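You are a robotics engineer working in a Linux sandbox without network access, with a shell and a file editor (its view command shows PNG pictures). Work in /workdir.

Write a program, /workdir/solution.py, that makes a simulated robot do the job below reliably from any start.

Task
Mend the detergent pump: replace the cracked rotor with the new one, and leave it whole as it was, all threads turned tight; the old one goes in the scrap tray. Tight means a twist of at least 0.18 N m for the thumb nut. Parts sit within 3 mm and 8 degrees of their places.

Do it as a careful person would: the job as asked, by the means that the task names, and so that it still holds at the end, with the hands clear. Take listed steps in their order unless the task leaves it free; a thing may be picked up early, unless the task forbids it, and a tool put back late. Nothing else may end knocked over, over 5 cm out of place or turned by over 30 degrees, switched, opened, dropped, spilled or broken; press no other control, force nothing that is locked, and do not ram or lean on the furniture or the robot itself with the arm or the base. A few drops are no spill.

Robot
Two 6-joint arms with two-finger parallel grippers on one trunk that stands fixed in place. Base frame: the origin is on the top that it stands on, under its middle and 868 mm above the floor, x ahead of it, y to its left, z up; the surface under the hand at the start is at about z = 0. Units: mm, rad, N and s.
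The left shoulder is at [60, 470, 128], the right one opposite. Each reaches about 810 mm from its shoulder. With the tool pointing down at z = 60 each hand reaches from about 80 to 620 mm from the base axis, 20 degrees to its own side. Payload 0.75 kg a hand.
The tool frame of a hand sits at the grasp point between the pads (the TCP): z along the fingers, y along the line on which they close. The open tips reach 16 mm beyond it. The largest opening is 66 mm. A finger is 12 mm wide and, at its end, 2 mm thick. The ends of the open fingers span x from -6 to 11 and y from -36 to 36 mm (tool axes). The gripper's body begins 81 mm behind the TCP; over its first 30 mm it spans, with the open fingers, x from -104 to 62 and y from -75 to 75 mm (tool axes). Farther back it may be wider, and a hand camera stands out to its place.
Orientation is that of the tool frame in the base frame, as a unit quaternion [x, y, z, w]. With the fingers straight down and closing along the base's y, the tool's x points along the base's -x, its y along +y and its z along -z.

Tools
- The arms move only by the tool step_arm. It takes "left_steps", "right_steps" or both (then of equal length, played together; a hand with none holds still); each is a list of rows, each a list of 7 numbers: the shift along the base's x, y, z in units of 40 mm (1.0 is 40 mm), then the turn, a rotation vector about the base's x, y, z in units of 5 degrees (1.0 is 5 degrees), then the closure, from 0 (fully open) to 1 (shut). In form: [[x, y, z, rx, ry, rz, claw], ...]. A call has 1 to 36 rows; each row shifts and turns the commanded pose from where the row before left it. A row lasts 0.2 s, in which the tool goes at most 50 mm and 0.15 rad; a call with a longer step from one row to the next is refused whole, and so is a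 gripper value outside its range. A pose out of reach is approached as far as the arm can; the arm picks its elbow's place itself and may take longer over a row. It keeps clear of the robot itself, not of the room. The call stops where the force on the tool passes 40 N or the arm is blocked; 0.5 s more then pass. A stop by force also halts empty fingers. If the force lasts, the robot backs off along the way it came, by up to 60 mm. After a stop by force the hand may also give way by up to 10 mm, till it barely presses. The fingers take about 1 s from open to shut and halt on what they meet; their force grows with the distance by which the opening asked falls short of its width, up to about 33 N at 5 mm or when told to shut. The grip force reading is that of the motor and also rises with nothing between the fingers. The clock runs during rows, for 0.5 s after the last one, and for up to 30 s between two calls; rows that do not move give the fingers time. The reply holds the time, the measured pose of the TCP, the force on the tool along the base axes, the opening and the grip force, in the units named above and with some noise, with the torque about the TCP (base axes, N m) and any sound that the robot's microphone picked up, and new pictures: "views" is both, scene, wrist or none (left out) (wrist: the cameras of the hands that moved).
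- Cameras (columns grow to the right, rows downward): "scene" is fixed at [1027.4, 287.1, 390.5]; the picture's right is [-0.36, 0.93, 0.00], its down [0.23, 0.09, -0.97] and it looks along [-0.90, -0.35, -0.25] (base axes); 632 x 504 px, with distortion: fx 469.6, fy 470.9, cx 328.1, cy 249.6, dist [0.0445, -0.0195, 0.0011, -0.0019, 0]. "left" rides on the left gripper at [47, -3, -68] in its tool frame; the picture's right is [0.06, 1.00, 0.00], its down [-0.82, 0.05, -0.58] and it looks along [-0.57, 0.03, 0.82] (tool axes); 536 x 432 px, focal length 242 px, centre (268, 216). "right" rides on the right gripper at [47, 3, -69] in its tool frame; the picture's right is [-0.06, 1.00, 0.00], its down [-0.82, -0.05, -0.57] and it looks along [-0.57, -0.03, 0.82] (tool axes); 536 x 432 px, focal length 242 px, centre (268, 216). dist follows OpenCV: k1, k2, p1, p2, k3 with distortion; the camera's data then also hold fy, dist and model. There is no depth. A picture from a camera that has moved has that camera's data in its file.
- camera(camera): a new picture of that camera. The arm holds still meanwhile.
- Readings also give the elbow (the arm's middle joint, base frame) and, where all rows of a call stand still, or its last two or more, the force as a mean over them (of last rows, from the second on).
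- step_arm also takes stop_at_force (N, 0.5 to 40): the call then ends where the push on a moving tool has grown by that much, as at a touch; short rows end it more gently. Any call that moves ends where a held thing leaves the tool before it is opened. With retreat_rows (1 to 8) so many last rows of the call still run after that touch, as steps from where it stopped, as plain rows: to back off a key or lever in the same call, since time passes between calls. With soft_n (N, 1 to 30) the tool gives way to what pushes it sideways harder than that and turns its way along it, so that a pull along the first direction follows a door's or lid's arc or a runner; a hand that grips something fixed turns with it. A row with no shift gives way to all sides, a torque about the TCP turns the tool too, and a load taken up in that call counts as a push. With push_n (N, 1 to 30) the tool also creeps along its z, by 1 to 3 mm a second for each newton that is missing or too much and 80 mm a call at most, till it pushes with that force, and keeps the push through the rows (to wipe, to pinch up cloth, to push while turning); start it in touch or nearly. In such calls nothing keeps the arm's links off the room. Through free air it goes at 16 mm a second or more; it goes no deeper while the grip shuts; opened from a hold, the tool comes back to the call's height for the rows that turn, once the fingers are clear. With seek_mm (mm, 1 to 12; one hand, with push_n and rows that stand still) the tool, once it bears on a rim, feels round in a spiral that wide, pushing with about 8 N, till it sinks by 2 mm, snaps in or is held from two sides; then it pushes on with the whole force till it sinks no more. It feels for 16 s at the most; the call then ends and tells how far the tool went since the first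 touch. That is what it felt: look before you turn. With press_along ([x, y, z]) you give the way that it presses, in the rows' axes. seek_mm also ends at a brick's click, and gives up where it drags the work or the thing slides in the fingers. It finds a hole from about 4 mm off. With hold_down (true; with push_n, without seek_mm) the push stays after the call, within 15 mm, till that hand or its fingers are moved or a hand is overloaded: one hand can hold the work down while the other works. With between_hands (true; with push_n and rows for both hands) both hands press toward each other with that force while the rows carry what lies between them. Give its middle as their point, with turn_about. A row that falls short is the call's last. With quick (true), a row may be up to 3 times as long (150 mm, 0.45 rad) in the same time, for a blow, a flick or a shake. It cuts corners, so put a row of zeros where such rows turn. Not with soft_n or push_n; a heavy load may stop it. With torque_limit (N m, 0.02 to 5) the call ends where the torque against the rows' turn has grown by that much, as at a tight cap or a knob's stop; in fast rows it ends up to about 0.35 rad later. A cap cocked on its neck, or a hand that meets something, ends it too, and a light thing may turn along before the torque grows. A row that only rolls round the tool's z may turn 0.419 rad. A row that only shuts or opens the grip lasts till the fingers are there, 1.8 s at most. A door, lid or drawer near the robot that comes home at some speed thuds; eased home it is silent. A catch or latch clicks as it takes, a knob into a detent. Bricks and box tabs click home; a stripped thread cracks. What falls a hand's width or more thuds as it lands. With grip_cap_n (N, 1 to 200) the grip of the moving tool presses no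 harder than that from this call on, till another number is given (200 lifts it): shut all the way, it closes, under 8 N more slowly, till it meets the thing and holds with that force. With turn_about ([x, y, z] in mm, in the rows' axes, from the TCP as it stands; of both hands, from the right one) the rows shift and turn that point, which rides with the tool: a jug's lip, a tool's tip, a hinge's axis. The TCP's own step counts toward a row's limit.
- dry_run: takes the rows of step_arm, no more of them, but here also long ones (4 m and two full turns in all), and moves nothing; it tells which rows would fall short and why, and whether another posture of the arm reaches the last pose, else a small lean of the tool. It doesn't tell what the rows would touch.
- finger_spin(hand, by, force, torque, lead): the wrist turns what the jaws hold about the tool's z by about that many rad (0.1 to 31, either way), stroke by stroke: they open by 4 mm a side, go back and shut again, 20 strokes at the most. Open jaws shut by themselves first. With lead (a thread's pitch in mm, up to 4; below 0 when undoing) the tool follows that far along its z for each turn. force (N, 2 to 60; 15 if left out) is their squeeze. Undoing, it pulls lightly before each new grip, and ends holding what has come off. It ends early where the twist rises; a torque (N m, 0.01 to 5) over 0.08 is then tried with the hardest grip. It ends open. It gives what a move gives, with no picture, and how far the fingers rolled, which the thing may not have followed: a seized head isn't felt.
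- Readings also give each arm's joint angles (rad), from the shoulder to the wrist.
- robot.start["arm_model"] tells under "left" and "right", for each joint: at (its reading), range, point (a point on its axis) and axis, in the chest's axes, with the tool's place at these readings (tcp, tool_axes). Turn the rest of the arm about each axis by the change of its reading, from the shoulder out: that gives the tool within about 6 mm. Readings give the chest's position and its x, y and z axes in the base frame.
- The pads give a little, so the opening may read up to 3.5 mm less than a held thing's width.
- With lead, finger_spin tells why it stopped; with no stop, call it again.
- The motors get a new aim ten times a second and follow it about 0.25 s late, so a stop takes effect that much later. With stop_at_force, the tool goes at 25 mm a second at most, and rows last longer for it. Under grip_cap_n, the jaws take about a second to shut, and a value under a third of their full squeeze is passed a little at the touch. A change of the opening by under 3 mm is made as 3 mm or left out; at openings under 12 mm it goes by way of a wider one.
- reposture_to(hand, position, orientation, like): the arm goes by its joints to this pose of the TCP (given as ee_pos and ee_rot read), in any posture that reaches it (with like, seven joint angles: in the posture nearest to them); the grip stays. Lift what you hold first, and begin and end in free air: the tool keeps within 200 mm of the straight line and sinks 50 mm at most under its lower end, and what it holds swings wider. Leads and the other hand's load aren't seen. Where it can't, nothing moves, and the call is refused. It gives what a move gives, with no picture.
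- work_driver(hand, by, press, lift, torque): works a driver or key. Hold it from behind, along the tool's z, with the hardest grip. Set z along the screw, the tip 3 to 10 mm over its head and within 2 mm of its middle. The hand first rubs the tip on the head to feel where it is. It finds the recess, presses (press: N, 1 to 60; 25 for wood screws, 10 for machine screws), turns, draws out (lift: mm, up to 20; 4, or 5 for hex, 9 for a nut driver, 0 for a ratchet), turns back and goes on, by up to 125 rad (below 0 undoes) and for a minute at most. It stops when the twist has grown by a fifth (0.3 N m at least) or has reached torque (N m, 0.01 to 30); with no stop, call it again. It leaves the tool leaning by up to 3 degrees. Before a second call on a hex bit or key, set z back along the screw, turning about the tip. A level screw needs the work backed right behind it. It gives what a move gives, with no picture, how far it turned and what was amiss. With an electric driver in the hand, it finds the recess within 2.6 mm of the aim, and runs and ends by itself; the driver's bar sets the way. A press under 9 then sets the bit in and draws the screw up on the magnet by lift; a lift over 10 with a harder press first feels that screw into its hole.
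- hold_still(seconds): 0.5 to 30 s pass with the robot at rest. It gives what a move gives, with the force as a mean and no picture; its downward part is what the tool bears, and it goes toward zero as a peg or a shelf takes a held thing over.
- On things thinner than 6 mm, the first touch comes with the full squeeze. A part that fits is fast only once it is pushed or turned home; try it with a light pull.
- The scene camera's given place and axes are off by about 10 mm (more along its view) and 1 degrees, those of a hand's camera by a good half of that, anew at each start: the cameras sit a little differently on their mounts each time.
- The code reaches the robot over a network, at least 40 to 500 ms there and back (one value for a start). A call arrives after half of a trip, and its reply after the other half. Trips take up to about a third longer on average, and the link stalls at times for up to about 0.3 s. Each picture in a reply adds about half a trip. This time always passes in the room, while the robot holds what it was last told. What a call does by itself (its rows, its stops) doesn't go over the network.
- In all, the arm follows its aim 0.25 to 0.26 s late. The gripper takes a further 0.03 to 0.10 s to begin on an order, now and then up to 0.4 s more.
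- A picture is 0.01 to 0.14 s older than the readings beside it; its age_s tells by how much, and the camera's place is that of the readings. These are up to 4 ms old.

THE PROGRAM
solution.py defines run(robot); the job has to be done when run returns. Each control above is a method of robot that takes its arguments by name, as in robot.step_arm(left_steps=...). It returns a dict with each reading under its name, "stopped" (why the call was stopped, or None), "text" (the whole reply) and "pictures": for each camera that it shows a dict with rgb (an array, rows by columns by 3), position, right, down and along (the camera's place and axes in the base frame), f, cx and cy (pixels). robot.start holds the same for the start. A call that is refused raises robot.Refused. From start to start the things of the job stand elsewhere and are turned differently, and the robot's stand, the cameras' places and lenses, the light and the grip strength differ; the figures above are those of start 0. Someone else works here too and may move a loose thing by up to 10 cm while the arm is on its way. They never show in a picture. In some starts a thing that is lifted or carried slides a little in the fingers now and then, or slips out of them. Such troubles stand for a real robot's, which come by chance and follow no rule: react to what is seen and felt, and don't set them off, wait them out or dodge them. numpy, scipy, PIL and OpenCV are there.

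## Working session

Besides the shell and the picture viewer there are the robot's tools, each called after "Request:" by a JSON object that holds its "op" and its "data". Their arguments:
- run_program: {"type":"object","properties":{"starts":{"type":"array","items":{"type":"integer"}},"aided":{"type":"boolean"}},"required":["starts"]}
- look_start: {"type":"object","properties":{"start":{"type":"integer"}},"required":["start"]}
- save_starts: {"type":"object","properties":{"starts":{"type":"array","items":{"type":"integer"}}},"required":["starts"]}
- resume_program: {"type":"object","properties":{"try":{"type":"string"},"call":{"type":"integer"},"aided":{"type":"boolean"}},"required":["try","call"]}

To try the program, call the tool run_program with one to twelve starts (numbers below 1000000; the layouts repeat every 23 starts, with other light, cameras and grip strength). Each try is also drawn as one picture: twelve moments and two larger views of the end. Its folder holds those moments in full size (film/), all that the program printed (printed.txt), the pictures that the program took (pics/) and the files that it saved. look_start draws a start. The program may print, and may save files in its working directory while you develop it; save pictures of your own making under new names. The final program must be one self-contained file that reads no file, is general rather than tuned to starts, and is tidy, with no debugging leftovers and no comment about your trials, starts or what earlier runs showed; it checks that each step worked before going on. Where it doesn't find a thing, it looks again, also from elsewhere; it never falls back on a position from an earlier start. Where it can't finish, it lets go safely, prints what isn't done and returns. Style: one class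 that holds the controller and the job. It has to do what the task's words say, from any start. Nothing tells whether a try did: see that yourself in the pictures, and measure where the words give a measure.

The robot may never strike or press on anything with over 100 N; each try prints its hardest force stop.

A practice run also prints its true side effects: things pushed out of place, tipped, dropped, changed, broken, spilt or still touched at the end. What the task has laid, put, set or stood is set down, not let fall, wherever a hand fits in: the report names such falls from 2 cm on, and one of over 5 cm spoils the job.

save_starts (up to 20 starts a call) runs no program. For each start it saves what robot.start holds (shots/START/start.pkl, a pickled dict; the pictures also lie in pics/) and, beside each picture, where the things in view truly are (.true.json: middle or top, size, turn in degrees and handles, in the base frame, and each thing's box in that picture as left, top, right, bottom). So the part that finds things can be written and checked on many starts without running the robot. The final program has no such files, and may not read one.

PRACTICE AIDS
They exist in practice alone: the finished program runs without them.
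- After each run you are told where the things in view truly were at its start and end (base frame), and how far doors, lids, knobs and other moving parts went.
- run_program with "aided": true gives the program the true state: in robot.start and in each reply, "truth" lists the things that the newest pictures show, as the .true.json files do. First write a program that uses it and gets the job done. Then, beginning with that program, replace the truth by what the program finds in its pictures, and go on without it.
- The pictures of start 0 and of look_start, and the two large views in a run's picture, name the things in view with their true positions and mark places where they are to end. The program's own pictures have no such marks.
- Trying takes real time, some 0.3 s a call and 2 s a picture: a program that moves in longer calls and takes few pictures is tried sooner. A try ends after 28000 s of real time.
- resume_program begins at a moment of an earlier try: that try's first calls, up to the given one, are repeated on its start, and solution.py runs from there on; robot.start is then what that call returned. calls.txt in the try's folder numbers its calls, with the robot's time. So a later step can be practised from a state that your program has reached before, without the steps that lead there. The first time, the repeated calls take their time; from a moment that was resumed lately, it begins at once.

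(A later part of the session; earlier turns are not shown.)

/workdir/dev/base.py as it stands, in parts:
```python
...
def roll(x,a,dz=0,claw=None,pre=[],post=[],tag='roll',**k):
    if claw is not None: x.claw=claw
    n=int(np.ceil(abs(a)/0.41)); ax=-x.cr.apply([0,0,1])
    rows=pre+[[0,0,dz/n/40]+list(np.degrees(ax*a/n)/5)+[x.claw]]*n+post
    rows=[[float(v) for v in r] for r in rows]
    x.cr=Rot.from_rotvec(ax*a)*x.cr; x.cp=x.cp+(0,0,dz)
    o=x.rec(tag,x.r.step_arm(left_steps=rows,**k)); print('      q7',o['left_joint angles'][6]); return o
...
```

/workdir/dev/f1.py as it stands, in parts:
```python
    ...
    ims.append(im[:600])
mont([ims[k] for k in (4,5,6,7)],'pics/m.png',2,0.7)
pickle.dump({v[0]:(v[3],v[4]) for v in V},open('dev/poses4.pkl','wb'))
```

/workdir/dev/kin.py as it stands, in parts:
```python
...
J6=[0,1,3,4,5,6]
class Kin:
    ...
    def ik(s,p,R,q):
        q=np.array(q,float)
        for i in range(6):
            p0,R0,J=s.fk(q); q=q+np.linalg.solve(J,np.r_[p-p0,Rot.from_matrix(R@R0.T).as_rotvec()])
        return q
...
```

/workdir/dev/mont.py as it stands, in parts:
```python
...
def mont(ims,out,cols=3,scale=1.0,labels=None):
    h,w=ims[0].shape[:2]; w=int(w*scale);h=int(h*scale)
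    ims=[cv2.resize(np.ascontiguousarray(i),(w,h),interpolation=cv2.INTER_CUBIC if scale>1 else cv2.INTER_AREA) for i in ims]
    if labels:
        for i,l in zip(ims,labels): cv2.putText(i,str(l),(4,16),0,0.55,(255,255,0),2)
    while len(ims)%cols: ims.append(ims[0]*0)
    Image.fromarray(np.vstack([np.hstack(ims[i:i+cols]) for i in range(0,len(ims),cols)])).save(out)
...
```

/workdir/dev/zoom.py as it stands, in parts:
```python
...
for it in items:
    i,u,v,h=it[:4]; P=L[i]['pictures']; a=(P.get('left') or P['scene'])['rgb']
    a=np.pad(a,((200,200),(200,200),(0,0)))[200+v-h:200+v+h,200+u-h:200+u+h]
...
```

Request:
{"op": "run_program", "data": {"starts": [2,6,9,23], "aided": true}}

```text
start 2: the program ran to its end; ended at 75 s after 69 calls; force stops 0; side effects: none; picture: runs/009_start2/film.png
truly, at the start (base frame, mm): new rotor middle [342.0, 42.0, 14.0], turned -177.0 degrees; pump cover middle [320.0, 320.0, 69.0], turned -90.0 degrees; thumb nut middle [320.0, 362.0, 82.0], turned -90.0 degrees; thumb nut middle [320.0, 278.0, 82.0], turned -90.0 degrees; cracked rotor middle [320.0, 320.0, 64.0], turned -90.0 degrees; scrap tray top [380.0, 201.0, 4.0], turned -175.0 degrees; large wooden board middle [604.0, -313.0, 6.0], turned -90.0 degrees; scrap tray middle [380.0, 201.0, 13.0], turned -175.0 degrees; fork middle [590.0, -171.0, 25.0], turned 68.0 degrees; red stop button middle [559.0, 387.0, 68.0], slid to -0.0 (shut 0.0, open 4.0); green wash button middle [559.0, 429.0, 68.0], slid to -0.0 (shut 0.0, open 4.0); fork middle [641.0, -152.0, 22.0], turned 144.0 degrees; belt switch middle [559.0, 485.0, 73.0], turned to 0.0 degrees (shut 0.0, open 50.0)
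truly, at the end (base frame, mm): new rotor middle [342.0, 42.0, 14.0], turned -177.0 degrees; pump cover middle [320.0, 320.0, 69.0], turned -90.0 degrees; thumb nut middle [320.0, 362.0, 82.0], turned -90.0 degrees; thumb nut middle [320.0, 278.0, 82.0], turned -90.0 degrees; cracked rotor middle [320.0, 320.0, 64.0], turned -90.0 degrees; scrap tray top [380.0, 201.0, 4.0], turned -175.0 degrees; scrap tray middle [380.0, 201.0, 13.0], turned -175.0 degrees; red stop button middle [559.0, 387.0, 68.0], slid to -0.0 (shut 0.0, open 4.0); green wash button middle [559.0, 429.0, 68.0], slid to -0.0 (shut 0.0, open 4.0); large wooden board middle [604.0, -313.0, 6.0], turned -90.0 degrees; main switch middle [559.0, 546.0, 73.0], turned to 0.0 degrees (shut 0.0, open 90.0); fork middle [590.0, -171.0, 25.0], turned 68.0 degrees; fork middle [641.0, -152.0, 22.0], turned 144.0 degrees
truly, parts that move: red stop button slides from 0 (shut) to 4 (open) mm: -0 at the start, -0 to -0 on the way, -0 at the end; green wash button slides from 0 (shut) to 4 (open) mm: -0 at the start, -0 to -0 on the way, -0 at the end; belt switch turns from 0 (shut) to 50 (open) degrees: 0 at the start, 0 to 0 on the way, 0 at the end; main switch turns from 0 (shut) to 90 (open) degrees: 0 at the start, 0 to 0 on the way, 0 at the end
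allow a turn about the tool's z of: [3.491, -2.443]"]
59 dither t 57.8 cmd [325.5 310.8 121.6] pos [319.9, 313.1, 118.5] rerr [0.5 0.3 0. ] F [-0.7, 0.5, -1.2] T [0.0, -0.03, 0.01] w 25.9 0.1 stop None
     ["left joints allow a turn about the tool's z of: [3.491, -2.443]"]
60 jump t 58.8 cmd [300.7 332.5 156.5] pos [297.6, 330.4, 151.4] rerr [0.3 0.3 0.1] F [1.2, -0.5, 1.5] T [0.03, -0.03, 0.0] w 25.9 0.1 stop None
     ["left joints allow a turn about the tool's z of: [3.491, -2.443]"]
61 dither t 61.2 cmd [300.7 332.5 156.5] pos [295.2, 333.6, 154.2] rerr [ 0.2  0.5 -0.2] F [-0.7, 1.0, 0.6] T [0.0, -0.03, 0.04] w 25.9 0.1 stop None
     ["left joints allow a turn about the tool's z of: [3.491, -2.443]"]
62 jump t 62.0 cmd [324.3 329.2 141.7] pos [315.3, 329.6, 139.6] rerr [ 0.3  0.7 -0.1] F [-1.6, 1.0, -0.5] T [0.01, 0.04, 0.01] w 25.9 0.0 stop None
     ["left joints allow a turn about the tool's z of: [3.491, -2.443]"]
63 dither t 64.8 cmd [324.3 329.2 141.7] pos [320.5, 332.2, 140.2] rerr [0.3 0.5 0.2] F [0.8, 0.6, -0.9] T [-0.03, 0.03, -0.05] w 25.9 0.0 stop None
     ["left joints allow a turn about the tool's z of: [3.491, -2.443]"]
64 jump t 65.5 cmd [337.4 332.6 120.1] pos [333.7, 331.6, 124.7] rerr [-0.1 -0.2  0.2] F [-0.3, -0.6, 0.7] T [-0.01, 0.01, 0.04] w 25.9 0.1 stop None
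     ["left joints allow a turn about the tool's z of: [3.491, -2.443]"]
65 dither t 67.9 cmd [337.4 332.6 120.1] pos [333.5, 333.9, 115.9] rerr [ 0.3  0.5 -0. ] F [0.0, -0.1, -0.8] T [-0.01, -0.03, 0.03] w 25.9 0.0 stop None
     ["left joints allow a turn about the tool's z of: [3.491, -2.443]"]
66 jump t 68.9 cmd [334.3 301.3 149.2] pos [328.9, 305.5, 143.5] rerr [ 0.5  0.5 -0.1] F [-0.4, 1.1, -0.9] T [-0.01, -0.01, -0.04] w 25.9 0.1 stop None
     ["left joints allow a turn about the tool's z of: [3.491, -2.443]"]
67 dither t 71.7 cmd [334.3 301.3 149.2] pos [329.5, 304.4, 146.2] rerr [ 0.3  0.5 -0.1] F [-1.1, 0.4, -1.5] T [0.06, -0.04, 0.0] w 25.9 0.1 stop None
     ["left joints allow a turn about the tool's z of: [3.491, -2.443]"]
68 jump t 72.7 cmd [307.  334.5 141.7] pos [305.2, 334.2, 139.0] rerr [ 0.3  0.5 -0.2] F [1.2, -1.1, -0.6] T [0.0, 0.04, 0.02] w 25.9 0.0 stop None
     ["left joints allow a turn about the tool's z of: [3.491, -2.443]"]
69 dither t 75.0 cmd [307.  334.5 141.7] pos [303.2, 336.7, 140.2] rerr [0.3 0.5 0. ] F [-0.2, 0.6, -0.4] T [-0.02, 0.04, 0.0] w 25.9 0.2 stop None
     ["left joints allow a turn about the tool's z of: [3.491, -2.443]"]

start 6: the program ran to its end; ended at 92 s after 69 calls; force stops 0; side effects: none; picture: runs/009_start6/film.png
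truly, at the start (base frame, mm): new rotor middle [99.0, 55.0, 14.0], turned -144.0 degrees; pump cover middle [170.0, 220.0, 69.0], turned -90.0 degrees; thumb nut middle [170.0, 262.0, 82.0], turned -90.0 degrees; thumb nut middle [170.0, 178.0, 82.0], turned -90.0 degrees; cracked rotor middle [170.0, 220.0, 64.0], turned -90.0 degrees; scrap tray top [81.0, 269.0, 4.0], turned -92.0 degrees; large wooden board middle [454.0, -413.0, 6.0], turned -90.0 degrees; belt switch middle [409.0, 385.0, 73.0], turned to 0.0 degrees (shut 0.0, open 50.0); main switch middle [409.0, 446.0, 73.0], turned to 0.0 degrees (shut 0.0, open 90.0); fork middle [440.0, -271.0, 25.0], turned 68.0 degrees; green wash button middle [409.0, 329.0, 68.0], slid to -0.0 (shut 0.0, open 4.0); red stop button middle [409.0, 287.0, 68.0], slid to -0.0 (shut 0.0, open 4.0); fork middle [491.0, -252.0, 22.0], turned 144.0 degrees; scrap tray middle [81.0, 269.0, 13.0], turned -92.0 degrees
truly, at the end (base frame, mm): new rotor middle [99.0, 55.0, 14.0], turned -144.0 degrees; pump cover middle [170.0, 220.0, 69.0], turned -90.0 degrees; thumb nut middle [170.0, 262.0, 82.0], turned -90.0 degrees; thumb nut middle [170.0, 178.0, 82.0], turned -90.0 degrees; cracked rotor middle [170.0, 220.0, 64.0], turned -90.0 degrees; scrap tray top [81.0, 269.0, 4.0], turned -92.0 degrees; scrap tray middle [81.0, 269.0, 13.0], turned -92.0 degrees; large wooden board middle [454.0, -413.0, 6.0], turned -90.0 degrees; red stop button middle [409.0, 287.0, 68.0], slid to -0.0 (shut 0.0, open 4.0); fork middle [440.0, -271.0, 25.0], turned 68.0 degrees; green wash button middle [409.0, 329.0, 68.0], slid to -0.0 (shut 0.0, open 4.0); belt switch middle [409.0, 385.0, 73.0], turned to 0.0 degrees (shut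 0.0, open 50.0); fork middle [491.0, -252.0, 22.0], turned 144.0 degrees; main switch middle [409.0, 446.0, 73.0], turned to 0.0 degrees (shut 0.0, open 90.0)
truly, parts that move: belt switch turns from 0 (shut) to 50 (open) degrees: 0 at the start, 0 to 0 on the way, 0 at the end; main switch turns from 0 (shut) to 90 (open) degrees: 0 at the start, 0 to 0 on the way, 0 at the end; green wash button slides from 0 (shut) to 4 (open) mm: -0 at the start, -0 to -0 on the way, -0 at the end; red stop button slides from 0 (shut) to 4 (open) mm: -0 at the start, -0 to -0 on the way, -0 at the end
n about the tool's z of: [4.189, -1.745]"]
59 dither t 72.7 cmd [175.5 210.8 121.6] pos [173.3, 212.5, 120.3] rerr [ 0.5 -0.3 -0.2] F [0.4, 0.2, 0.0] T [-0.01, -0.01, 0.02] w 26.0 0.0 stop None
     ["left joints allow a turn about the tool's z of: [4.189, -1.745]"]
60 jump t 73.9 cmd [150.7 232.5 156.5] pos [150.5, 232.4, 155.0] rerr [ 0.5 -0.5 -0.2] F [1.2, -0.2, 0.2] T [-0.05, 0.02, -0.06] w 26.0 0.0 stop None
     ["left joints allow a turn about the tool's z of: [4.189, -1.745]"]
61 dither t 76.5 cmd [150.7 232.5 156.5] pos [147.9, 234.0, 156.1] rerr [ 0.7 -0.3 -0. ] F [-0.5, 1.5, -0.7] T [-0.04, -0.02, 0.03] w 26.0 0.0 stop None
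     ["left joints allow a turn about the tool's z of: [4.189, -1.745]"]
62 jump t 77.5 cmd [174.3 229.2 141.7] pos [170.9, 230.6, 143.7] rerr [ 0.3 -0.5  0.1] F [-0.6, -0.4, 0.9] T [0.05, 0.0, 0.07] w 26.0 0.0 stop None
     ["left joints allow a turn about the tool's z of: [4.189, -1.92]"]
63 dither t 80.5 cmd [174.3 229.2 141.7] pos [170.4, 230.7, 140.4] rerr [ 0.8 -0.2 -0.2] F [-0.3, -0.4, -0.7] T [0.04, 0.07, 0.02] w 26.0 0.1 stop None
     ["left joints allow a turn about the tool's z of: [4.189, -1.92]"]
64 jump t 81.6 cmd [187.4 232.6 120.1] pos [183.8, 231.8, 123.8] rerr [ 0.  -0.6  0. ] F [-0.7, -0.5, 0.8] T [0.01, 0.05, 0.05] w 26.0 0.0 stop None
     ["left joints allow a turn about the tool's z of: [4.014, -1.92]"]
65 dither t 84.2 cmd [187.4 232.6 120.1] pos [184.7, 233.8, 119.3] rerr [ 0.6 -0.3 -0.2] F [0.6, -0.6, -0.1] T [0.0, -0.01, 0.02] w 26.0 0.0 stop None
     ["left joints allow a turn about the tool's z of: [4.014, -1.92]"]
66 jump t 85.4 cmd [184.3 201.3 149.2] pos [181.8, 206.0, 146.6] rerr [ 0.6 -0.3 -0.3] F [0.5, 1.8, -0.6] T [-0.02, -0.01, -0.03] w 26.0 0.1 stop None
     ["left joints allow a turn about the tool's z of: [4.189, -1.92]"]
67 dither t 88.4 cmd [184.3 201.3 149.2] pos [181.7, 202.5, 147.2] rerr [ 0.7 -0.3 -0.2] F [0.1, -0.6, 0.1] T [-0.02, -0.03, -0.04] w 26.0 0.1 stop None
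     ["left joints allow a turn about the tool's z of: [4.189, -1.92]"]
68 jump t 89.6 cmd [157.  234.5 141.7] pos [157.0, 234.2, 141.6] rerr [ 0.6 -0.3 -0. ] F [1.8, -1.3, 0.7] T [0.03, -0.04, -0.03] w 26.0 0.1 stop None
     ["left joints allow a turn about the tool's z of: [4.189, -1.745]"]
69 dither t 92.2 cmd [157.  234.5 141.7] pos [155.4, 236.2, 141.0] rerr [ 0.7 -0.5 -0.1] F [0.8, -0.1, -0.1] T [-0.1, 0.01, -0.02] w 26.0 0.1 stop None
     ["left joints allow a turn about the tool's z of: [4.189, -1.745]"]

start 9: the program ran to its end; ended at 93 s after 69 calls; force stops 0; side effects: none; picture: runs/009_start9/film.png
truly, at the start (base frame, mm): new rotor middle [181.0, 102.0, 14.0], turned -171.0 degrees; pump cover middle [270.0, 220.0, 69.0], turned -90.0 degrees; thumb nut middle [270.0, 262.0, 82.0], turned -90.0 degrees; thumb nut middle [270.0, 178.0, 82.0], turned -90.0 degrees; cracked rotor middle [270.0, 220.0, 64.0], turned -90.0 degrees; scrap tray top [359.0, 232.0, 4.0], turned 94.0 degrees; large wooden board middle [554.0, -413.0, 6.0], turned -90.0 degrees; fork middle [540.0, -271.0, 25.0], turned 68.0 degrees; fork middle [591.0, -252.0, 22.0], turned 144.0 degrees; scrap tray middle [359.0, 232.0, 13.0], turned 94.0 degrees; belt switch middle [509.0, 385.0, 73.0], turned to 0.0 degrees (shut 0.0, open 50.0); green wash button middle [509.0, 329.0, 68.0], slid to -0.0 (shut 0.0, open 4.0); red stop button middle [509.0, 287.0, 68.0], slid to -0.0 (shut 0.0, open 4.0); main switch middle [509.0, 446.0, 73.0], turned to 0.0 degrees (shut 0.0, open 90.0)
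truly, at the end (base frame, mm): new rotor middle [181.0, 102.0, 14.0], turned -171.0 degrees; pump cover middle [270.0, 220.0, 69.0], turned -90.0 degrees; thumb nut middle [270.0, 262.0, 82.0], turned -90.0 degrees; thumb nut middle [270.0, 178.0, 82.0], turned -90.0 degrees; cracked rotor middle [270.0, 220.0, 64.0], turned -90.0 degrees; scrap tray top [359.0, 232.0, 4.0], turned 94.0 degrees; scrap tray middle [359.0, 232.0, 13.0], turned 94.0 degrees; large wooden board middle [554.0, -413.0, 6.0], turned -90.0 degrees; red stop button middle [509.0, 287.0, 68.0], slid to -0.0 (shut 0.0, open 4.0); green wash button middle [509.0, 329.0, 68.0], slid to -0.0 (shut 0.0, open 4.0); fork middle [540.0, -271.0, 25.0], turned 68.0 degrees; main switch middle [509.0, 446.0, 73.0], turned to 0.0 degrees (shut 0.0, open 90.0); fork middle [591.0, -252.0, 22.0], turned 144.0 degrees
truly, parts that move: belt switch turns from 0 (shut) to 50 (open) degrees: 0 at the start, 0 to 0 on the way, 0 at the end; green wash button slides from 0 (shut) to 4 (open) mm: -0 at the start, -0 to -0 on the way, -0 at the end; red stop button slides from 0 (shut) to 4 (open) mm: -0 at the start, -0 to -0 on the way, -0 at the end; main switch turns from 0 (shut) to 90 (open) degrees: 0 at the start, 0 to 0 on the way, 0 at the end
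joints allow a turn about the tool's z of: [3.84, -2.094]"]
59 dither t 73.6 cmd [275.5 210.8 121.6] pos [272.1, 213.7, 117.8] rerr [ 0.6  0.2 -0.1] F [-0.1, 0.8, 0.3] T [0.03, 0.01, -0.03] w 26.0 0.1 stop None
     ["left joints allow a turn about the tool's z of: [3.84, -2.094]"]
60 jump t 74.8 cmd [250.7 232.5 156.5] pos [251.6, 233.9, 153.1] rerr [0.3 0.  0. ] F [1.6, -1.8, -0.1] T [-0.02, -0.04, 0.01] w 26.0 0.0 stop None
     ["left joints allow a turn about the tool's z of: [3.84, -2.094]"]
61 dither t 77.4 cmd [250.7 232.5 156.5] pos [247.4, 234.2, 153.4] rerr [ 0.3  0.2 -0.2] F [-0.3, -0.7, 0.0] T [0.01, -0.01, 0.03] w 26.0 0.0 stop None
     ["left joints allow a turn about the tool's z of: [3.84, -2.094]"]
62 jump t 78.5 cmd [274.3 229.2 141.7] pos [267.0, 233.4, 138.4] rerr [ 0.6  0.3 -0.2] F [-1.3, 0.7, -1.7] T [0.04, 0.05, 0.01] w 26.0 0.1 stop None
     ["left joints allow a turn about the tool's z of: [3.84, -2.094]"]
63 dither t 81.5 cmd [274.3 229.2 141.7] pos [269.6, 231.9, 137.7] rerr [0.6 0.5 0.1] F [0.0, 0.4, -0.5] T [-0.06, -0.03, 0.04] w 26.0 0.0 stop None
     ["left joints allow a turn about the tool's z of: [3.84, -2.094]"]
64 jump t 82.5 cmd [287.4 232.6 120.1] pos [283.8, 232.0, 122.1] rerr [-0.1 -0.1 -0.1] F [0.8, -0.8, 0.9] T [0.03, 0.06, 0.03] w 26.0 0.1 stop None
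     ["left joints allow a turn about the tool's z of: [3.84, -2.094]"]
65 dither t 85.1 cmd [287.4 232.6 120.1] pos [284.0, 235.0, 116.5] rerr [ 0.3  0.2 -0.2] F [0.6, -0.9, -0.7] T [0.02, 0.02, 0.02] w 26.0 0.2 stop None
     ["left joints allow a turn about the tool's z of: [3.84, -2.094]"]
66 jump t 86.3 cmd [284.3 201.3 149.2] pos [280.5, 206.8, 144.7] rerr [ 0.2 -0.  -0.1] F [-0.9, 1.7, -1.5] T [-0.02, 0.01, -0.03] w 26.0 0.1 stop None
     ["left joints allow a turn about the tool's z of: [3.84, -2.094]"]
67 dither t 89.4 cmd [284.3 201.3 149.2] pos [280.3, 203.6, 144.7] rerr [ 0.3  0.2 -0.2] F [0.1, 0.0, 0.5] T [0.02, 0.03, 0.01] w 26.0 0.1 stop None
     ["left joints allow a turn about the tool's z of: [3.84, -2.094]"]
68 jump t 90.6 cmd [257.  234.5 141.7] pos [255.7, 234.4, 139.2] rerr [ 0.3  0.1 -0.2] F [2.4, -2.3, 0.5] T [0.0, -0.01, -0.03] w 26.0 0.0 stop None
     ["left joints allow a turn about the tool's z of: [3.84, -2.094]"]
69 dither t 93.2 cmd [257.  234.5 141.7] pos [253.0, 236.5, 138.6] rerr [ 0.3  0.2 -0.1] F [0.7, 0.4, 0.1] T [-0.01, -0.05, 0.02] w 26.0 0.0 stop None
     ["left joints allow a turn about the tool's z of: [3.84, -2.094]"]

start 23: the program ran to its end; ended at 96 s after 69 calls; force stops 0; side effects: none; picture: runs/009_start23/film.png
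truly, at the start (base frame, mm): new rotor middle [182.0, 93.0, 14.0], turned -75.0 degrees; pump cover middle [220.0, 220.0, 69.0], turned -90.0 degrees; thumb nut middle [220.0, 262.0, 82.0], turned -90.0 degrees; thumb nut middle [220.0, 178.0, 82.0], turned -90.0 degrees; cracked rotor middle [220.0, 220.0, 64.0], turned -90.0 degrees; scrap tray top [190.0, 343.0, 4.0], turned -147.0 degrees; large wooden board middle [504.0, -413.0, 6.0], turned -90.0 degrees; belt switch middle [459.0, 385.0, 73.0], turned to 0.0 degrees (shut 0.0, open 50.0); main switch middle [459.0, 446.0, 73.0], turned to 0.0 degrees (shut 0.0, open 90.0); fork middle [490.0, -271.0, 25.0], turned 68.0 degrees; scrap tray middle [190.0, 343.0, 13.0], turned -147.0 degrees; green wash button middle [459.0, 329.0, 68.0], slid to -0.0 (shut 0.0, open 4.0); red stop button middle [459.0, 287.0, 68.0], slid to -0.0 (shut 0.0, open 4.0); fork middle [541.0, -252.0, 22.0], turned 144.0 degrees
truly, at the end (base frame, mm): new rotor middle [182.0, 93.0, 14.0], turned -75.0 degrees; pump cover middle [220.0, 220.0, 69.0], turned -90.0 degrees; thumb nut middle [220.0, 262.0, 82.0], turned -90.0 degrees; thumb nut middle [220.0, 178.0, 82.0], turned -90.0 degrees; cracked rotor middle [220.0, 220.0, 64.0], turned -90.0 degrees; scrap tray top [190.0, 343.0, 4.0], turned -147.0 degrees; scrap tray middle [190.0, 343.0, 13.0], turned -147.0 degrees; large wooden board middle [504.0, -413.0, 6.0], turned -90.0 degrees; red stop button middle [459.0, 287.0, 68.0], slid to -0.0 (shut 0.0, open 4.0); green wash button middle [459.0, 329.0, 68.0], slid to -0.0 (shut 0.0, open 4.0); fork middle [490.0, -271.0, 25.0], turned 68.0 degrees; belt switch middle [459.0, 385.0, 73.0], turned to 0.0 degrees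 (shut 0.0, open 50.0); fork middle [541.0, -252.0, 22.0], turned 144.0 degrees
truly, parts that move: belt switch turns from 0 (shut) to 50 (open) degrees: 0 at the start, 0 to 0 on the way, 0 at the end; main switch turns from 0 (shut) to 90 (open) degrees: 0 at the start, 0 to 0 on the way, 0 at the end; green wash button slides from 0 (shut) to 4 (open) mm: -0 at the start, -0 to -0 on the way, -0 at the end; red stop button slides from 0 (shut) to 4 (open) mm: -0 at the start, -0 to -0 on the way, -0 at the end
 joints allow a turn about the tool's z of: [4.014, -1.92]"]
59 dither t 75.8 cmd [225.5 210.8 121.6] pos [223.2, 214.7, 119.5] rerr [ 0.8 -0.2 -0.2] F [-0.7, 1.9, -0.5] T [-0.04, 0.01, 0.0] w 25.9 0.0 stop None
     ["left joints allow a turn about the tool's z of: [4.014, -1.92]"]
60 jump t 77.0 cmd [200.7 232.5 156.5] pos [199.6, 233.7, 153.4] rerr [ 0.6 -0.3 -0.2] F [2.0, -1.4, 0.6] T [-0.02, -0.01, -0.06] w 25.9 0.2 stop None
     ["left joints allow a turn about the tool's z of: [4.014, -1.92]"]
61 dither t 79.7 cmd [200.7 232.5 156.5] pos [198.0, 235.5, 153.8] rerr [ 0.7 -0.1 -0.1] F [0.2, 0.2, -0.5] T [0.02, -0.06, 0.0] w 25.9 0.1 stop None
     ["left joints allow a turn about the tool's z of: [4.014, -1.92]"]
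62 jump t 80.7 cmd [224.3 229.2 141.7] pos [219.1, 234.1, 140.1] rerr [0.8 0.  0.1] F [-0.8, 0.5, -0.7] T [0.03, 0.02, 0.04] w 25.9 0.1 stop None
     ["left joints allow a turn about the tool's z of: [4.014, -1.92]"]
63 dither t 83.7 cmd [224.3 229.2 141.7] pos [221.8, 232.6, 139.6] rerr [ 0.7 -0.2 -0.3] F [-0.3, 1.5, 0.4] T [0.02, 0.01, -0.02] w 25.9 0.1 stop None
     ["left joints allow a turn about the tool's z of: [4.014, -2.094]"]
64 jump t 84.8 cmd [237.4 232.6 120.1] pos [234.9, 233.4, 123.1] rerr [ 0.2 -0.6 -0. ] F [0.5, 0.0, 1.5] T [0.0, 0.03, 0.06] w 25.9 0.1 stop None
     ["left joints allow a turn about the tool's z of: [3.84, -2.094]"]
65 dither t 87.4 cmd [237.4 232.6 120.1] pos [234.6, 235.6, 118.8] rerr [ 0.6 -0.1 -0.1] F [-0.3, 0.3, -0.8] T [0.05, -0.01, 0.01] w 25.9 0.1 stop None
     ["left joints allow a turn about the tool's z of: [4.014, -2.094]"]
66 jump t 88.8 cmd [234.3 201.3 149.2] pos [231.3, 205.7, 146.0] rerr [ 0.6 -0.1 -0.2] F [-1.0, 1.9, 0.1] T [-0.04, 0.01, -0.04] w 25.9 0.1 stop None
     ["left joints allow a turn about the tool's z of: [4.014, -1.92]"]
67 dither t 91.8 cmd [234.3 201.3 149.2] pos [230.5, 204.0, 145.1] rerr [ 1. -0.  0.] F [-0.2, 1.0, -0.4] T [0.04, 0.04, 0.0] w 25.9 0.0 stop None
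     ["left joints allow a turn about the tool's z of: [4.014, -1.92]"]
68 jump t 93.1 cmd [207.  234.5 141.7] pos [206.7, 234.5, 140.3] rerr [ 0.8 -0.1 -0.1] F [1.2, -1.1, 0.0] T [0.02, 0.03, -0.02] w 25.9 0.1 stop None
     ["left joints allow a turn about the tool's z of: [4.014, -1.92]"]
69 dither t 95.7 cmd [207.  234.5 141.7] pos [204.2, 237.5, 139.9] rerr [ 0.7 -0.2 -0. ] F [-0.1, 0.5, -0.2] T [0.02, -0.02, 0.01] w 25.9 0.1 stop None
     ["left joints allow a turn about the tool's z of: [4.014, -1.92]"]
```

```bash
cd /workdir; ls runs; ls -l --time-style=full-iso runs/*/log.pkl
```

```text
002_start1
004_start4
005_start4
006_start4
007_start4
008_start4
009_start2
009_start23
009_start6
009_start9
-rw-r--r-- 1 agent agent 15227995 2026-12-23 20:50:56.044565040 +0000 runs/004_start4/log.pkl
-rw-r--r-- 1 agent agent  6851685 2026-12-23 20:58:45.460582197 +0000 runs/005_start4/log.pkl
-rw-r--r-- 1 agent agent  5170117 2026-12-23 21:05:59.536598062 +0000 runs/006_start4/log.pkl
-rw-r--r-- 1 agent agent 23245157 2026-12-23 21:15:46.900619530 +0000 runs/007_start4/log.pkl
-rw-r--r-- 1 agent agent 19958818 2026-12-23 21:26:27.180642932 +0000 runs/008_start4/log.pkl
-rw-r--r-- 1 agent agent 12331068 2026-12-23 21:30:41.360652222 +0000 runs/009_start2/log.pkl
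-rw-r--r-- 1 agent agent 12334963 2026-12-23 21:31:05.404653101 +0000 runs/009_start23/log.pkl
-rw-r--r-- 1 agent agent 12348166 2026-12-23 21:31:01.860652971 +0000 runs/009_start6/log.pkl
-rw-r--r-- 1 agent agent 12331277 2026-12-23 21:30:59.888652899 +0000 runs/009_start9/log.pkl
```

```bash
cd /workdir; cat > dev/a1.py <<'E'
import sys; sys.path.insert(0,'dev')
from kin import *
np.set_printoptions(precision=0,suppress=True,linewidth=200,sign=' ')
for s in(2,6,9,23):
    L=pickle.load(open(f'runs/009_start{s}/log.pkl','rb')); K=Kin(L[0]); D={}
    for i,d in enumerate(L):
        if d['tag'] not in('sweep','dither','jump'): continue
        q=np.array(d['left_joint angles'])[J6]
        qm=K.ik(d['left_ee_pos'],Rot.from_quat(d['left_ee_rot']).as_matrix(),q); qc=K.ik(d['cp'],Rot.from_quat(d['cr']).as_matrix(),q)
        D.setdefault(d['tag'],[]).append(1000*(qc-qm))
    print(s)
    if s in (2,9):
        for j in range(6): print(np.round(np.array(D['sweep'])[:,j]).astype(int))
    print('dither',np.round(np.mean(D['dither'],0)),np.round(np.std(D['dither'],0)*10), 'jump',np.round(np.std(D['jump'],0)*10))
    if s==9: print(np.round(np.array(D['dither'])).astype(int))
E
python3 dev/a1.py
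```

```text
2
[ -9  -5   0  -3  -2   3  -3  -8  -8  -6  -9  -6  -8 -11  -9 -10 -12 -11  -4   1   6   4   3   6   2   5   3   1]
[ 6 10 16 22 23 21 15  9  4  3 -2  1 -2  0  0 -2 -4 -1  5 10 14 15 15 16 16 18 19 16]
[-17 -10 -15 -13 -16 -15 -20 -22 -23 -23 -28 -29 -23 -25 -22 -22 -19 -23 -18 -14 -11 -11 -12 -10 -11 -13 -14 -11]
[ 1  6  3  4  5  1 -2 -1  1  0 -1 -4  1  2 -3  0  0 -1  3  0  1  2  4  1  3  4  4  6]
[ 0  0  6  4  6  5  4 -2 -1  7  3  3 -1 -1 -4 -3 -5  4  7  5  7  7 10  3  6  8  7  7]
[ -6  -9  -2  -3  -1   3  -2  -6  -7  -5  -9  -5  -8 -12  -7  -9 -10 -11  -4   2   6   6   6   2  -3   1   1   0]
dither [ -2.   7. -17.   2.  -0.  -3.] [ 29.  29.  35.  14.  37.  25.] jump [  54.  100.  116.   22.   74.   64.]
6
dither [-14.   1.  -5.  11.  -4. -15.] [ 23.  11.  18.  10.  28.  27.] jump [ 54.  73.  98.   6.  48.  88.]
9
[ -6  -1   0  -1   1   2  -4  -9  -9  -9 -11 -12 -12 -12  -8 -10  -8 -13  -8  -4   0   2   1   0  -2   3   2   1]
[ 2  8 13 14 11 14  7  0 -5 -5 -5 -4 -3 -6 -5 -3 -7 -3  3  8 12 14 14 13 13 13 14 14]
[-19 -15 -14 -12  -9 -10 -15 -19 -23 -24 -25 -25 -25 -21 -24 -24 -22 -24 -18 -15  -9 -11 -12 -11 -11 -10 -12 -11]
[ 5  8  4  7  3  5  0  2 -3  2  2  0  3  2 -1  0 -3  4 10  4  3  4  6  9  9  3  5  9]
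[ 4  7 12 12  6  7  4  3  1  4  2  4  4 -1  3  5  0  4  3  9  6  7  8 10  8  6  9  9]
[ -2  -7  -2  -4  -3  -2  -4  -8  -9  -9 -12 -12 -13 -13  -7 -11  -7 -12  -8  -4   0  -1  -2  -3  -3   1   2   1]
dither [ -5.   4. -18.   1.   5.  -3.] [ 10.   9.  22.  10.  24.  26.] jump [  50.   84.  124.   13.   56.   37.]
[[ -4   3 -17   4   4  -3]
 [ -5   3 -14   1   4  -2]
 [ -6   4 -19   1   2  -8]
 [ -3   4 -17   1   7   0]
 [ -5   5 -22   1   9  -1]
 [ -7   5 -16   1   4  -5]]
23
dither [ -8.   5. -13.  10.  -1.  -9.] [ 18.  23.   9.  13.   8.  35.] jump [ 24.  84.  98.  16.  51.  53.]
```

```bash
cd /workdir; cat > dev/eng.py <<'E'
import numpy as np, cv2, pickle
from scipy.spatial.transform import Rotation as Rot
from scipy.ndimage import gaussian_filter1d

class Pose:
    def __init__(s,R=None,p=(0,0,0)):
        s.R=np.eye(3) if R is None else np.asarray(R,float); s.p=np.array(p,float)
    def __mul__(s,o): return Pose(s.R@o.R,s.R@o.p+s.p)
    def __call__(s,P): return np.asarray(P,float)@s.R.T+s.p
    def inv(s): return Pose(s.R.T,-s.R.T@s.p)
    def moved(s,x): return Pose(Rot.from_rotvec(x[3:6]).as_matrix()@s.R,s.p+x[:3])
    def minus(s,o): return np.r_[s.p-o.p,Rot.from_matrix(s.R@o.R.T).as_rotvec()]
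F,CX,CY=241.6,267.5,215.5
def campose(p):
    U,_,V=np.linalg.svd(np.c_[p['right'],p['down'],p['along']]); return Pose(U@V,p['position'])
def toolpose(o): return Pose(Rot.from_quat(o['left_ee_rot']).as_matrix(),o['left_ee_pos'])
def pix(X): return np.stack([CX+F*X[...,0]/X[...,2],CY+F*X[...,1]/X[...,2]],-1)
def balance(rgb):
    a=rgb.astype(np.float32); s=a[:260:4,::4].reshape(-1,3)
    m=(s.min(1)>0.7*s.max(1))&(s.min(1)>90)&(s.max(1)<245)
    return a/np.median(s[m]/s[m].mean(1,keepdims=True),0)
class View:
    def __init__(s,p):
        s.rgb=p['rgb']; a=s.img=balance(p['rgb']); r,g,b=a[...,0],a[...,1],a[...,2]
        s.ch={'red':r,'dark':-(r+g+b)/3,'bright':(r+g+b)/3,'blue':b-r,'warm':r-b,'lowblue':-b,'lowred':-r,'green':g-(r+b)/2}
        s.blue=(b-r)/(b+r+20)
def samp(ch,u,n,s):
    q=(u[:,None]+n[:,None]*s[None,:,None]).astype(np.float32)
    return cv2.remap(np.ascontiguousarray(ch,np.float32),q[...,0],q[...,1],cv2.INTER_LINEAR,borderMode=cv2.BORDER_REPLICATE)
def circle(r,n=24,c=(0,0)):
    a=(np.arange(n)+.5)*2*np.pi/n; N=np.c_[np.cos(a),np.sin(a)]
    return N*r+c,N
def rrect(lx,ly,r,d=4.,corners=True):
    Q=[];N=[]
    for k in range(4):
        n=np.array([(1,0),(0,1),(-1,0),(0,-1)][k],float); t=np.array([-n[1],n[0]]); a,b=(lx/2,ly/2)[k%2],(ly/2,lx/2)[k%2]
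        m=max(2,int(2*(b-r)/d))
        for s in (np.arange(m)+.5)/m*2-1: Q.append(n*a+t*s*(b-r)); N.append(n)
        if corners:
            m=max(1,int(r*1.57/d))
            for s in (np.arange(m)+.5)/m*np.pi/2:
                v=n*np.cos(s)+t*np.sin(s); Q.append(n*(a-r)+t*(b-r)+r*v); N.append(v)
    return np.array(Q),np.array(N)
def rim(o,z):
    Q,N=o; return np.c_[Q,np.broadcast_to(z,len(Q))],np.c_[-N[:,1],N[:,0],0*N[:,0]]
def facing(o,eye): return ((eye[:2]-o[0])*o[1]).sum(1)>0
def part(o,m): return o[0][m],o[1][m]
def prism(o,z0,z1,eye): return rim(o,np.where(facing(o,eye),z0,z1))
def edges(P,T,ch,hide=(),w=1.,gate=None,mn=3.): return dict(P=P,T=T,ch=ch,hide=hide,w=w,gate=gate,mn=mn)
def box(lx,ly,h,r,eye):
    o=rrect(lx,ly,r+1,3.,False); Q,N=o; f=facing(o,eye); I,T=rim((Q-N*r,N),np.where(f,r,h-r))
    v=eye-I; v-=T*(v*T).sum(1,keepdims=True); v/=np.linalg.norm(v,axis=1,keepdims=True)
    return I+r*np.cross(T,v),T,np.abs(((eye[:2]-Q)*N).sum(1))>4
def hull(pose,P,grow=1.5):
    X=pose(P); X[:,2]=np.maximum(X[:,2],5); return cv2.convexHull(pix(X).astype(np.float32))[:,0]
def inside(h,u,m=1.5):
    d=np.roll(h,-1,0)-h; n=np.c_[d[:,1],-d[:,0]]; n/=np.linalg.norm(n,axis=1,keepdims=True)+1e-9
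    n*=np.sign(((h-h.mean(0))*n).sum(1))[:,None]
    return (((u[:,None]-h)*n).sum(2)<m).all(1)
def solid(o,z0,z1): return np.vstack([rim(o,z0)[0],rim(o,z1)[0]])
def match(v,pose,e,rng,hulls):
    X=pose(e['P']); u=pix(X); d=pix(X+e['T']@pose.R.T*0.3)-u; n=np.c_[-d[:,1],d[:,0]]; n/=np.linalg.norm(n,axis=1,keepdims=True)+1e-9
    ok=(X[:,2]>15)&(u[:,0]>3)&(u[:,0]<532)&(u[:,1]>3)&(u[:,1]<428)
    for h in e['hide']:
        for hh in hulls.get(h,()): ok&=~inside(hh,u)
    s=np.arange(-rng-3,rng+3.01,.5); g=-2*gaussian_filter1d(samp(v.ch[e['ch']],u,n,s),1.6,axis=1,order=1)
    c=np.zeros_like(g,bool); c[:,6:-6]=(g[:,6:-6]>=g[:,5:-7])&(g[:,6:-6]>g[:,7:-5])
    if e['gate']=='blue':
        b=samp(v.blue,u,n,s); c[:,6:-6]&=(b[:,:-12]>0.17)&(b[:,12:]<0.07)
    sc=np.where(c&(g>e['mn']),np.sqrt(np.abs(g))*np.exp(-.5*(s/rng)**2),0); k=np.clip(sc.argmax(1),1,len(s)-2); i=np.arange(len(u))
    a,c,d=g[i,k-1],g[i,k],g[i,k+1]; off=s[k]+.25*np.clip((a-d)/np.minimum(a-2*c+d,-1e-6),-1,1)
    return u+n*off[:,None],n,ok&(sc[i,k]>0),ok
def fit(v,shape,pose,sig,rngs,prior=None,extra={}):
    prior=prior or pose
    for rng in rngs:
        E,S=shape(pose.inv().p); hulls={k:[hull(pose,P) for P in Ps] for k,Ps in S.items()}; hulls.update(extra)
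        M=[match(v,pose,e,rng,hulls) for e in E]
        P=np.vstack([e['P'][m[2]] for e,m in zip(E,M)]); q=np.vstack([m[0][m[2]] for m in M]); n=np.vstack([m[1][m[2]] for m in M]); w0=np.concatenate([np.full(m[2].sum(),e['w']) for e,m in zip(E,M)])
        for c in (rng/2,rng/3,rng/4,rng/5,rng/5):
            X=pose(P); r=((pix(X)-q)*n).sum(1)
            g=np.c_[n,-(n*X[:,:2]).sum(1)/X[:,2]]*(F/X[:,2:]); J=np.c_[g,np.cross(X-pose.p,g)]
            w=w0/(1+(r/max(c,.5))**2)**2; H=J.T@(J*w[:,None]); W=np.diag(1/np.asarray(sig)**2)
            pose=pose.moved(-np.linalg.solve(H+W,J.T@(w*r)+W@pose.minus(prior)))
    return pose,dict(E=E,M=M,r=r,H=H,good=(np.abs(r)<1).sum(),seen=sum(m[3].sum() for m in M))
def show(v,pose,info,sc=2):
    im=cv2.resize(v.rgb,None,fx=sc,fy=sc,interpolation=cv2.INTER_CUBIC)
    for e,m in zip(info['E'],info['M']):
        u=pix(pose(e['P'])); r=np.abs(((u-m[0])*m[1]).sum(1))
        for p,g,o,rr in zip(u,m[2],m[3],r):
            if o: cv2.circle(im,tuple(int(round((a+.5)*sc-.5)) for a in p),1,(0,255,0) if g and rr<.7 else (255,255,0) if g else (255,0,0),-1)
    return im
E
cat > dev/f2.py <<'E'
import sys; sys.path.insert(0,'dev')
from eng import *; from mont import mont
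from scipy.optimize import least_squares
D=dict(lx=90,ly=120,h=49,r=3,ro=27,ri=24,zr=64,rp=7,zp=64,sh=4,zs=58,rt=2.3,zt=83,cx=56,cy=110,cr=10,hole=3.5,knob=7,lugx=10,lugy=78,lugz=2,nut=11.7)
def pump(D,cover,nuts,rotor):
    def shape(eye):
        E=[];S={}
        P,T,ok=box(D['lx'],D['ly'],D['h'],D['r'],eye); S['lug']=[solid(rrect(24,164,1),0,3)]
        E.append(edges(P,T,'lowred',('cover','nut'),gate='blue'))
        S['box']=[solid(rrect(90,120,2),0,50)]
        o=rrect(2*D['lugx'],2*D['lugy'],1,3.,False); o=part(o,np.abs(o[0][:,1])>62); E.append(edges(*prism(o,0,D['lugz'],eye),'lowred',('cover','nut','box'),gate='blue'))
        if cover:
            o=rrect(D['cx'],D['cy'],D['cr']); S['cover']=[solid(o,64,74)]
            E.append(edges(*prism(o,64,74,eye),'warm',('nut',),mn=4))
            E.append(edges(*prism(circle(D['knob']),74,78,eye),'warm',('nut',)))
            S['nut']=[solid(circle(13,c=(0,y)),77,90) for y in nuts]
            for y in nuts:
                E.append(edges(*rim(circle(D['hole'],16,(0,y)),90),'dark'))
        else:
            S['stud']=[solid(circle(3,c=(0,y)),64,83) for y in(-42,42)]; S['tube']=[solid((rrect(30,7,1)[0]+(-28,y),rrect(30,7,1)[1]),53,60) for y in(-14,14)]
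            if rotor: S['rotor']=[solid(circle(7),60,78)]
            E.append(edges(*prism(circle(D['ro'],48),D['h'],D['zr'],eye),'warm',('stud','tube','rotor')))
            for y in(-42,42):
                E.append(edges(*prism(circle(D['rp'],20,(0,y)),D['h'],D['zp'],eye),'warm',('stud',)))
            if not rotor: E.append(edges(*rim(rrect(2*D['sh'],2*D['sh'],.7,1.5,False),D['zs']),'red'))
        for y in(-42,42):
            if y not in nuts: E.append(edges(*rim(circle(D['rt'],12,(0,y)),D['zt']),'bright',w=0.3))
        return E,S
    return shape
V=[]
sets=[('004_start4',(2,4,6,8,10,12,14,16,18,22,24,26),1,(-42,42),1),('008_start4',(18,20,26)[:1],1,(),1),('008_start4',(47,49,51,55,60),0,(),1),('008_start4',(66,68,70,72,74),0,(),0)]
C=Pose(None,(270,220,0))
for run,ids,cv_,nu,ro in sets:
    L=pickle.load(open(f'runs/{run}/log.pkl','rb'))
    for i in ids:
        p=L[i]['pictures']['left']; cam=campose(p); tool=toolpose(L[i-1]); ct=tool.inv()*cam; ct.p=np.array([48.95,6.3,-64.6])
        pose=(tool.moved(np.r_[.75,-.9,-1.7,np.radians([1.87,.53,-.45])])*ct).inv()*C
        V.append(dict(v=View(p),pose=pose,a=(cv_,nu,ro),i=i,tool=tool,ct=ct))
sig=np.r_[[10]*3,[.05]*3]
keys=list(D)
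for it in range(4):
    for d in V:
        d['pose'],d['info']=fit(d['v'],pump(D,*d['a']),d['pose'],sig,(12,8,5,3,2) if it==0 else (3,2))
    # linear step on dims with poses eliminated
    HH=np.eye(len(keys))*0.3; bb=np.zeros(len(keys))
    for d in V:
        pose=d['pose']; E,M=d['info']['E'],d['info']['M']; eye=pose.inv().p
        def pts(D): 
            EE=pump(D,*d['a'])(eye)[0]
            if any(len(e['P'])!=len(m[2]) for e,m in zip(EE,M)): return None
            return np.vstack([e['P'][m[2]] for e,m in zip(EE,M)])
        q=np.vstack([m[0][m[2]] for m in M]); n=np.vstack([m[1][m[2]] for m in M]); P=pts(D); X=pose(P); r=((pix(X)-q)*n).sum(1)
        g=np.c_[n,-(n*X[:,:2]).sum(1)/X[:,2]]*(F/X[:,2:]); J=np.c_[g,np.cross(X-pose.p,g)]; K=[]
        for k in keys:
            for e in(1e-4,-1e-4):
                P1=pts({**D,k:D[k]+e})
                if P1 is not None and np.abs(P1-P).max()<1e-2: break
            else: P1=P
            K.append((((P1-P)/e@pose.R.T)*g).sum(1))
        K=np.array(K).T; w=1/(1+(r/.5)**2); A=np.c_[K,J]; H=A.T@(A*w[:,None]); b=A.T@(w*r); m=len(keys)
        S=H[:m,m:]@np.linalg.inv(H[m:,m:]+np.diag(1/sig**2)); HH+=H[:m,:m]-S@H[m:,:m]; bb+=b[:m]-S@b[m:]
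    dx=-np.linalg.solve(HH,bb)
    for k,x in zip(keys,dx): D[k]+=x
    print({k:round(float(v),2) for k,v in D.items()})
for d in V:
    e=(C*d['pose'].inv()*d['ct'].inv()).minus(d['tool']); print(d['i'],np.round(e[:3],1),np.round(np.degrees(e[3:]),2),d['info']['good'],d['info']['seen'])
mont([show(d['v'],d['pose'],d['info'])[:640] for d in [V[k] for k in(4,7,12,15,19,21)]],'pics/m.png',2,0.8)
E
time python3 dev/f2.py
```

```text
{'lx': 89.03, 'ly': 119.3, 'h': 49.74, 'r': 2.57, 'ro': 27.39, 'ri': 24.0, 'zr': 63.94, 'rp': 6.91, 'zp': 64.15, 'sh': 3.85, 'zs': 59.39, 'rt': 2.2, 'zt': 83.0, 'cx': 56.08, 'cy': 109.85, 'cr': 11.36, 'hole': 3.4, 'knob': 6.99, 'lugx': 9.81, 'lugy': 78.0, 'lugz': 1.83, 'nut': 11.7}
{'lx': 88.7, 'ly': 119.11, 'h': 50.1, 'r': 2.51, 'ro': 27.67, 'ri': 24.0, 'zr': 63.77, 'rp': 6.88, 'zp': 64.24, 'sh': 3.79, 'zs': 60.22, 'rt': 2.12, 'zt': 82.97, 'cx': 56.12, 'cy': 109.78, 'cr': 11.93, 'hole': 3.37, 'knob': 6.99, 'lugx': 9.98, 'lugy': 78.0, 'lugz': 1.7, 'nut': 11.7}
{'lx': 88.56, 'ly': 119.02, 'h': 50.31, 'r': 2.56, 'ro': 27.81, 'ri': 24.0, 'zr': 63.68, 'rp': 6.87, 'zp': 64.34, 'sh': 3.76, 'zs': 60.55, 'rt': 2.08, 'zt': 82.9, 'cx': 56.12, 'cy': 109.74, 'cr': 12.22, 'hole': 3.36, 'knob': 7.0, 'lugx': 10.39, 'lugy': 78.0, 'lugz': 1.03, 'nut': 11.7}
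{'lx': 88.47, 'ly': 118.95, 'h': 50.42, 'r': 2.58, 'ro': 27.86, 'ri': 24.0, 'zr': 63.64, 'rp': 6.87, 'zp': 64.41, 'sh': 3.74, 'zs': 60.74, 'rt': 2.07, 'zt': 82.86, 'cx': 56.11, 'cy': 109.68, 'cr': 12.33, 'hole': 3.35, 'knob': 6.99, 'lugx': 10.95, 'lugy': 78.0, 'lugz': -0.06, 'nut': 11.7}
2 [0.4 0.5 0. ] [ 1.72 -0.55  0.16] 189 228
4 [-1.9  1.5 -1.8] [ 1.72 -0.51 -0.16] 193 213
6 [-0.7  1.1 -1.1] [ 1.71 -0.57 -0.32] 124 203
8 [-0.7  0.9 -1.3] [ 1.68 -0.41 -0.49] 103 163
10 [-0.5  0.4 -1.6] [ 1.72  0.28 -0.45] 90 173
12 [-0.4  1.5 -1.1] [ 1.7   0.65 -0.56] 110 194
14 [-0.3  4.  -1.1] [ 1.66 -1.33 -0.46] 112 234
16 [ 2.4  4.8 -1.4] [ 1.31 -1.23 -0.52] 199 239
18 [ 2.5  4.8 -1.2] [ 1.34 -1.27 -0.36] 205 241
22 [-0.3  0.9 -1. ] [ 1.73 -0.29 -0.35] 107 203
24 [ 2.9 -2.7 -1.7] [ 1.71 -0.82 -0.25] 191 208
26 [ 4.6 -0.1  0. ] [1.19 1.77 1.37] 64 185
18 [ 2.2  4.9 -1.5] [ 1.33 -1.2  -0.46] 194 237
47 [-1.1 -1.3 -9.2] [ 1.66 -2.46 -0.11] 31 155
49 [ 2.   5.2 -1.7] [ 1.13 -1.32 -0.41] 191 240
51 [ 2.6 -0.1 -0.7] [ 2.4   1.98 -0.4 ] 134 227
55 [ 0.6  0.4 -1. ] [ 1.98  1.66 -0.56] 120 227
60 [-1.7  1.2 -0.7] [ 1.5  -0.91 -0.67] 99 227
66 [ 1.3  1.  -0.4] [ 2.02  1.92 -0.57] 116 242
68 [ 1.4  0.5 -0.6] [ 2.18  0.97 -0.43] 155 248
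70 [-1.5  1.  -1. ] [ 1.76 -0.64 -0.38] 176 200
72 [ 2.1  4.5 -2.2] [ 1.5  -0.78 -0.32] 151 253
74 [ 6.9  1.5 -1.3] [ 1.12 -0.52 -0.27] 116 242
real	0m8.030s
user	0m7.706s
sys	0m0.415s
```

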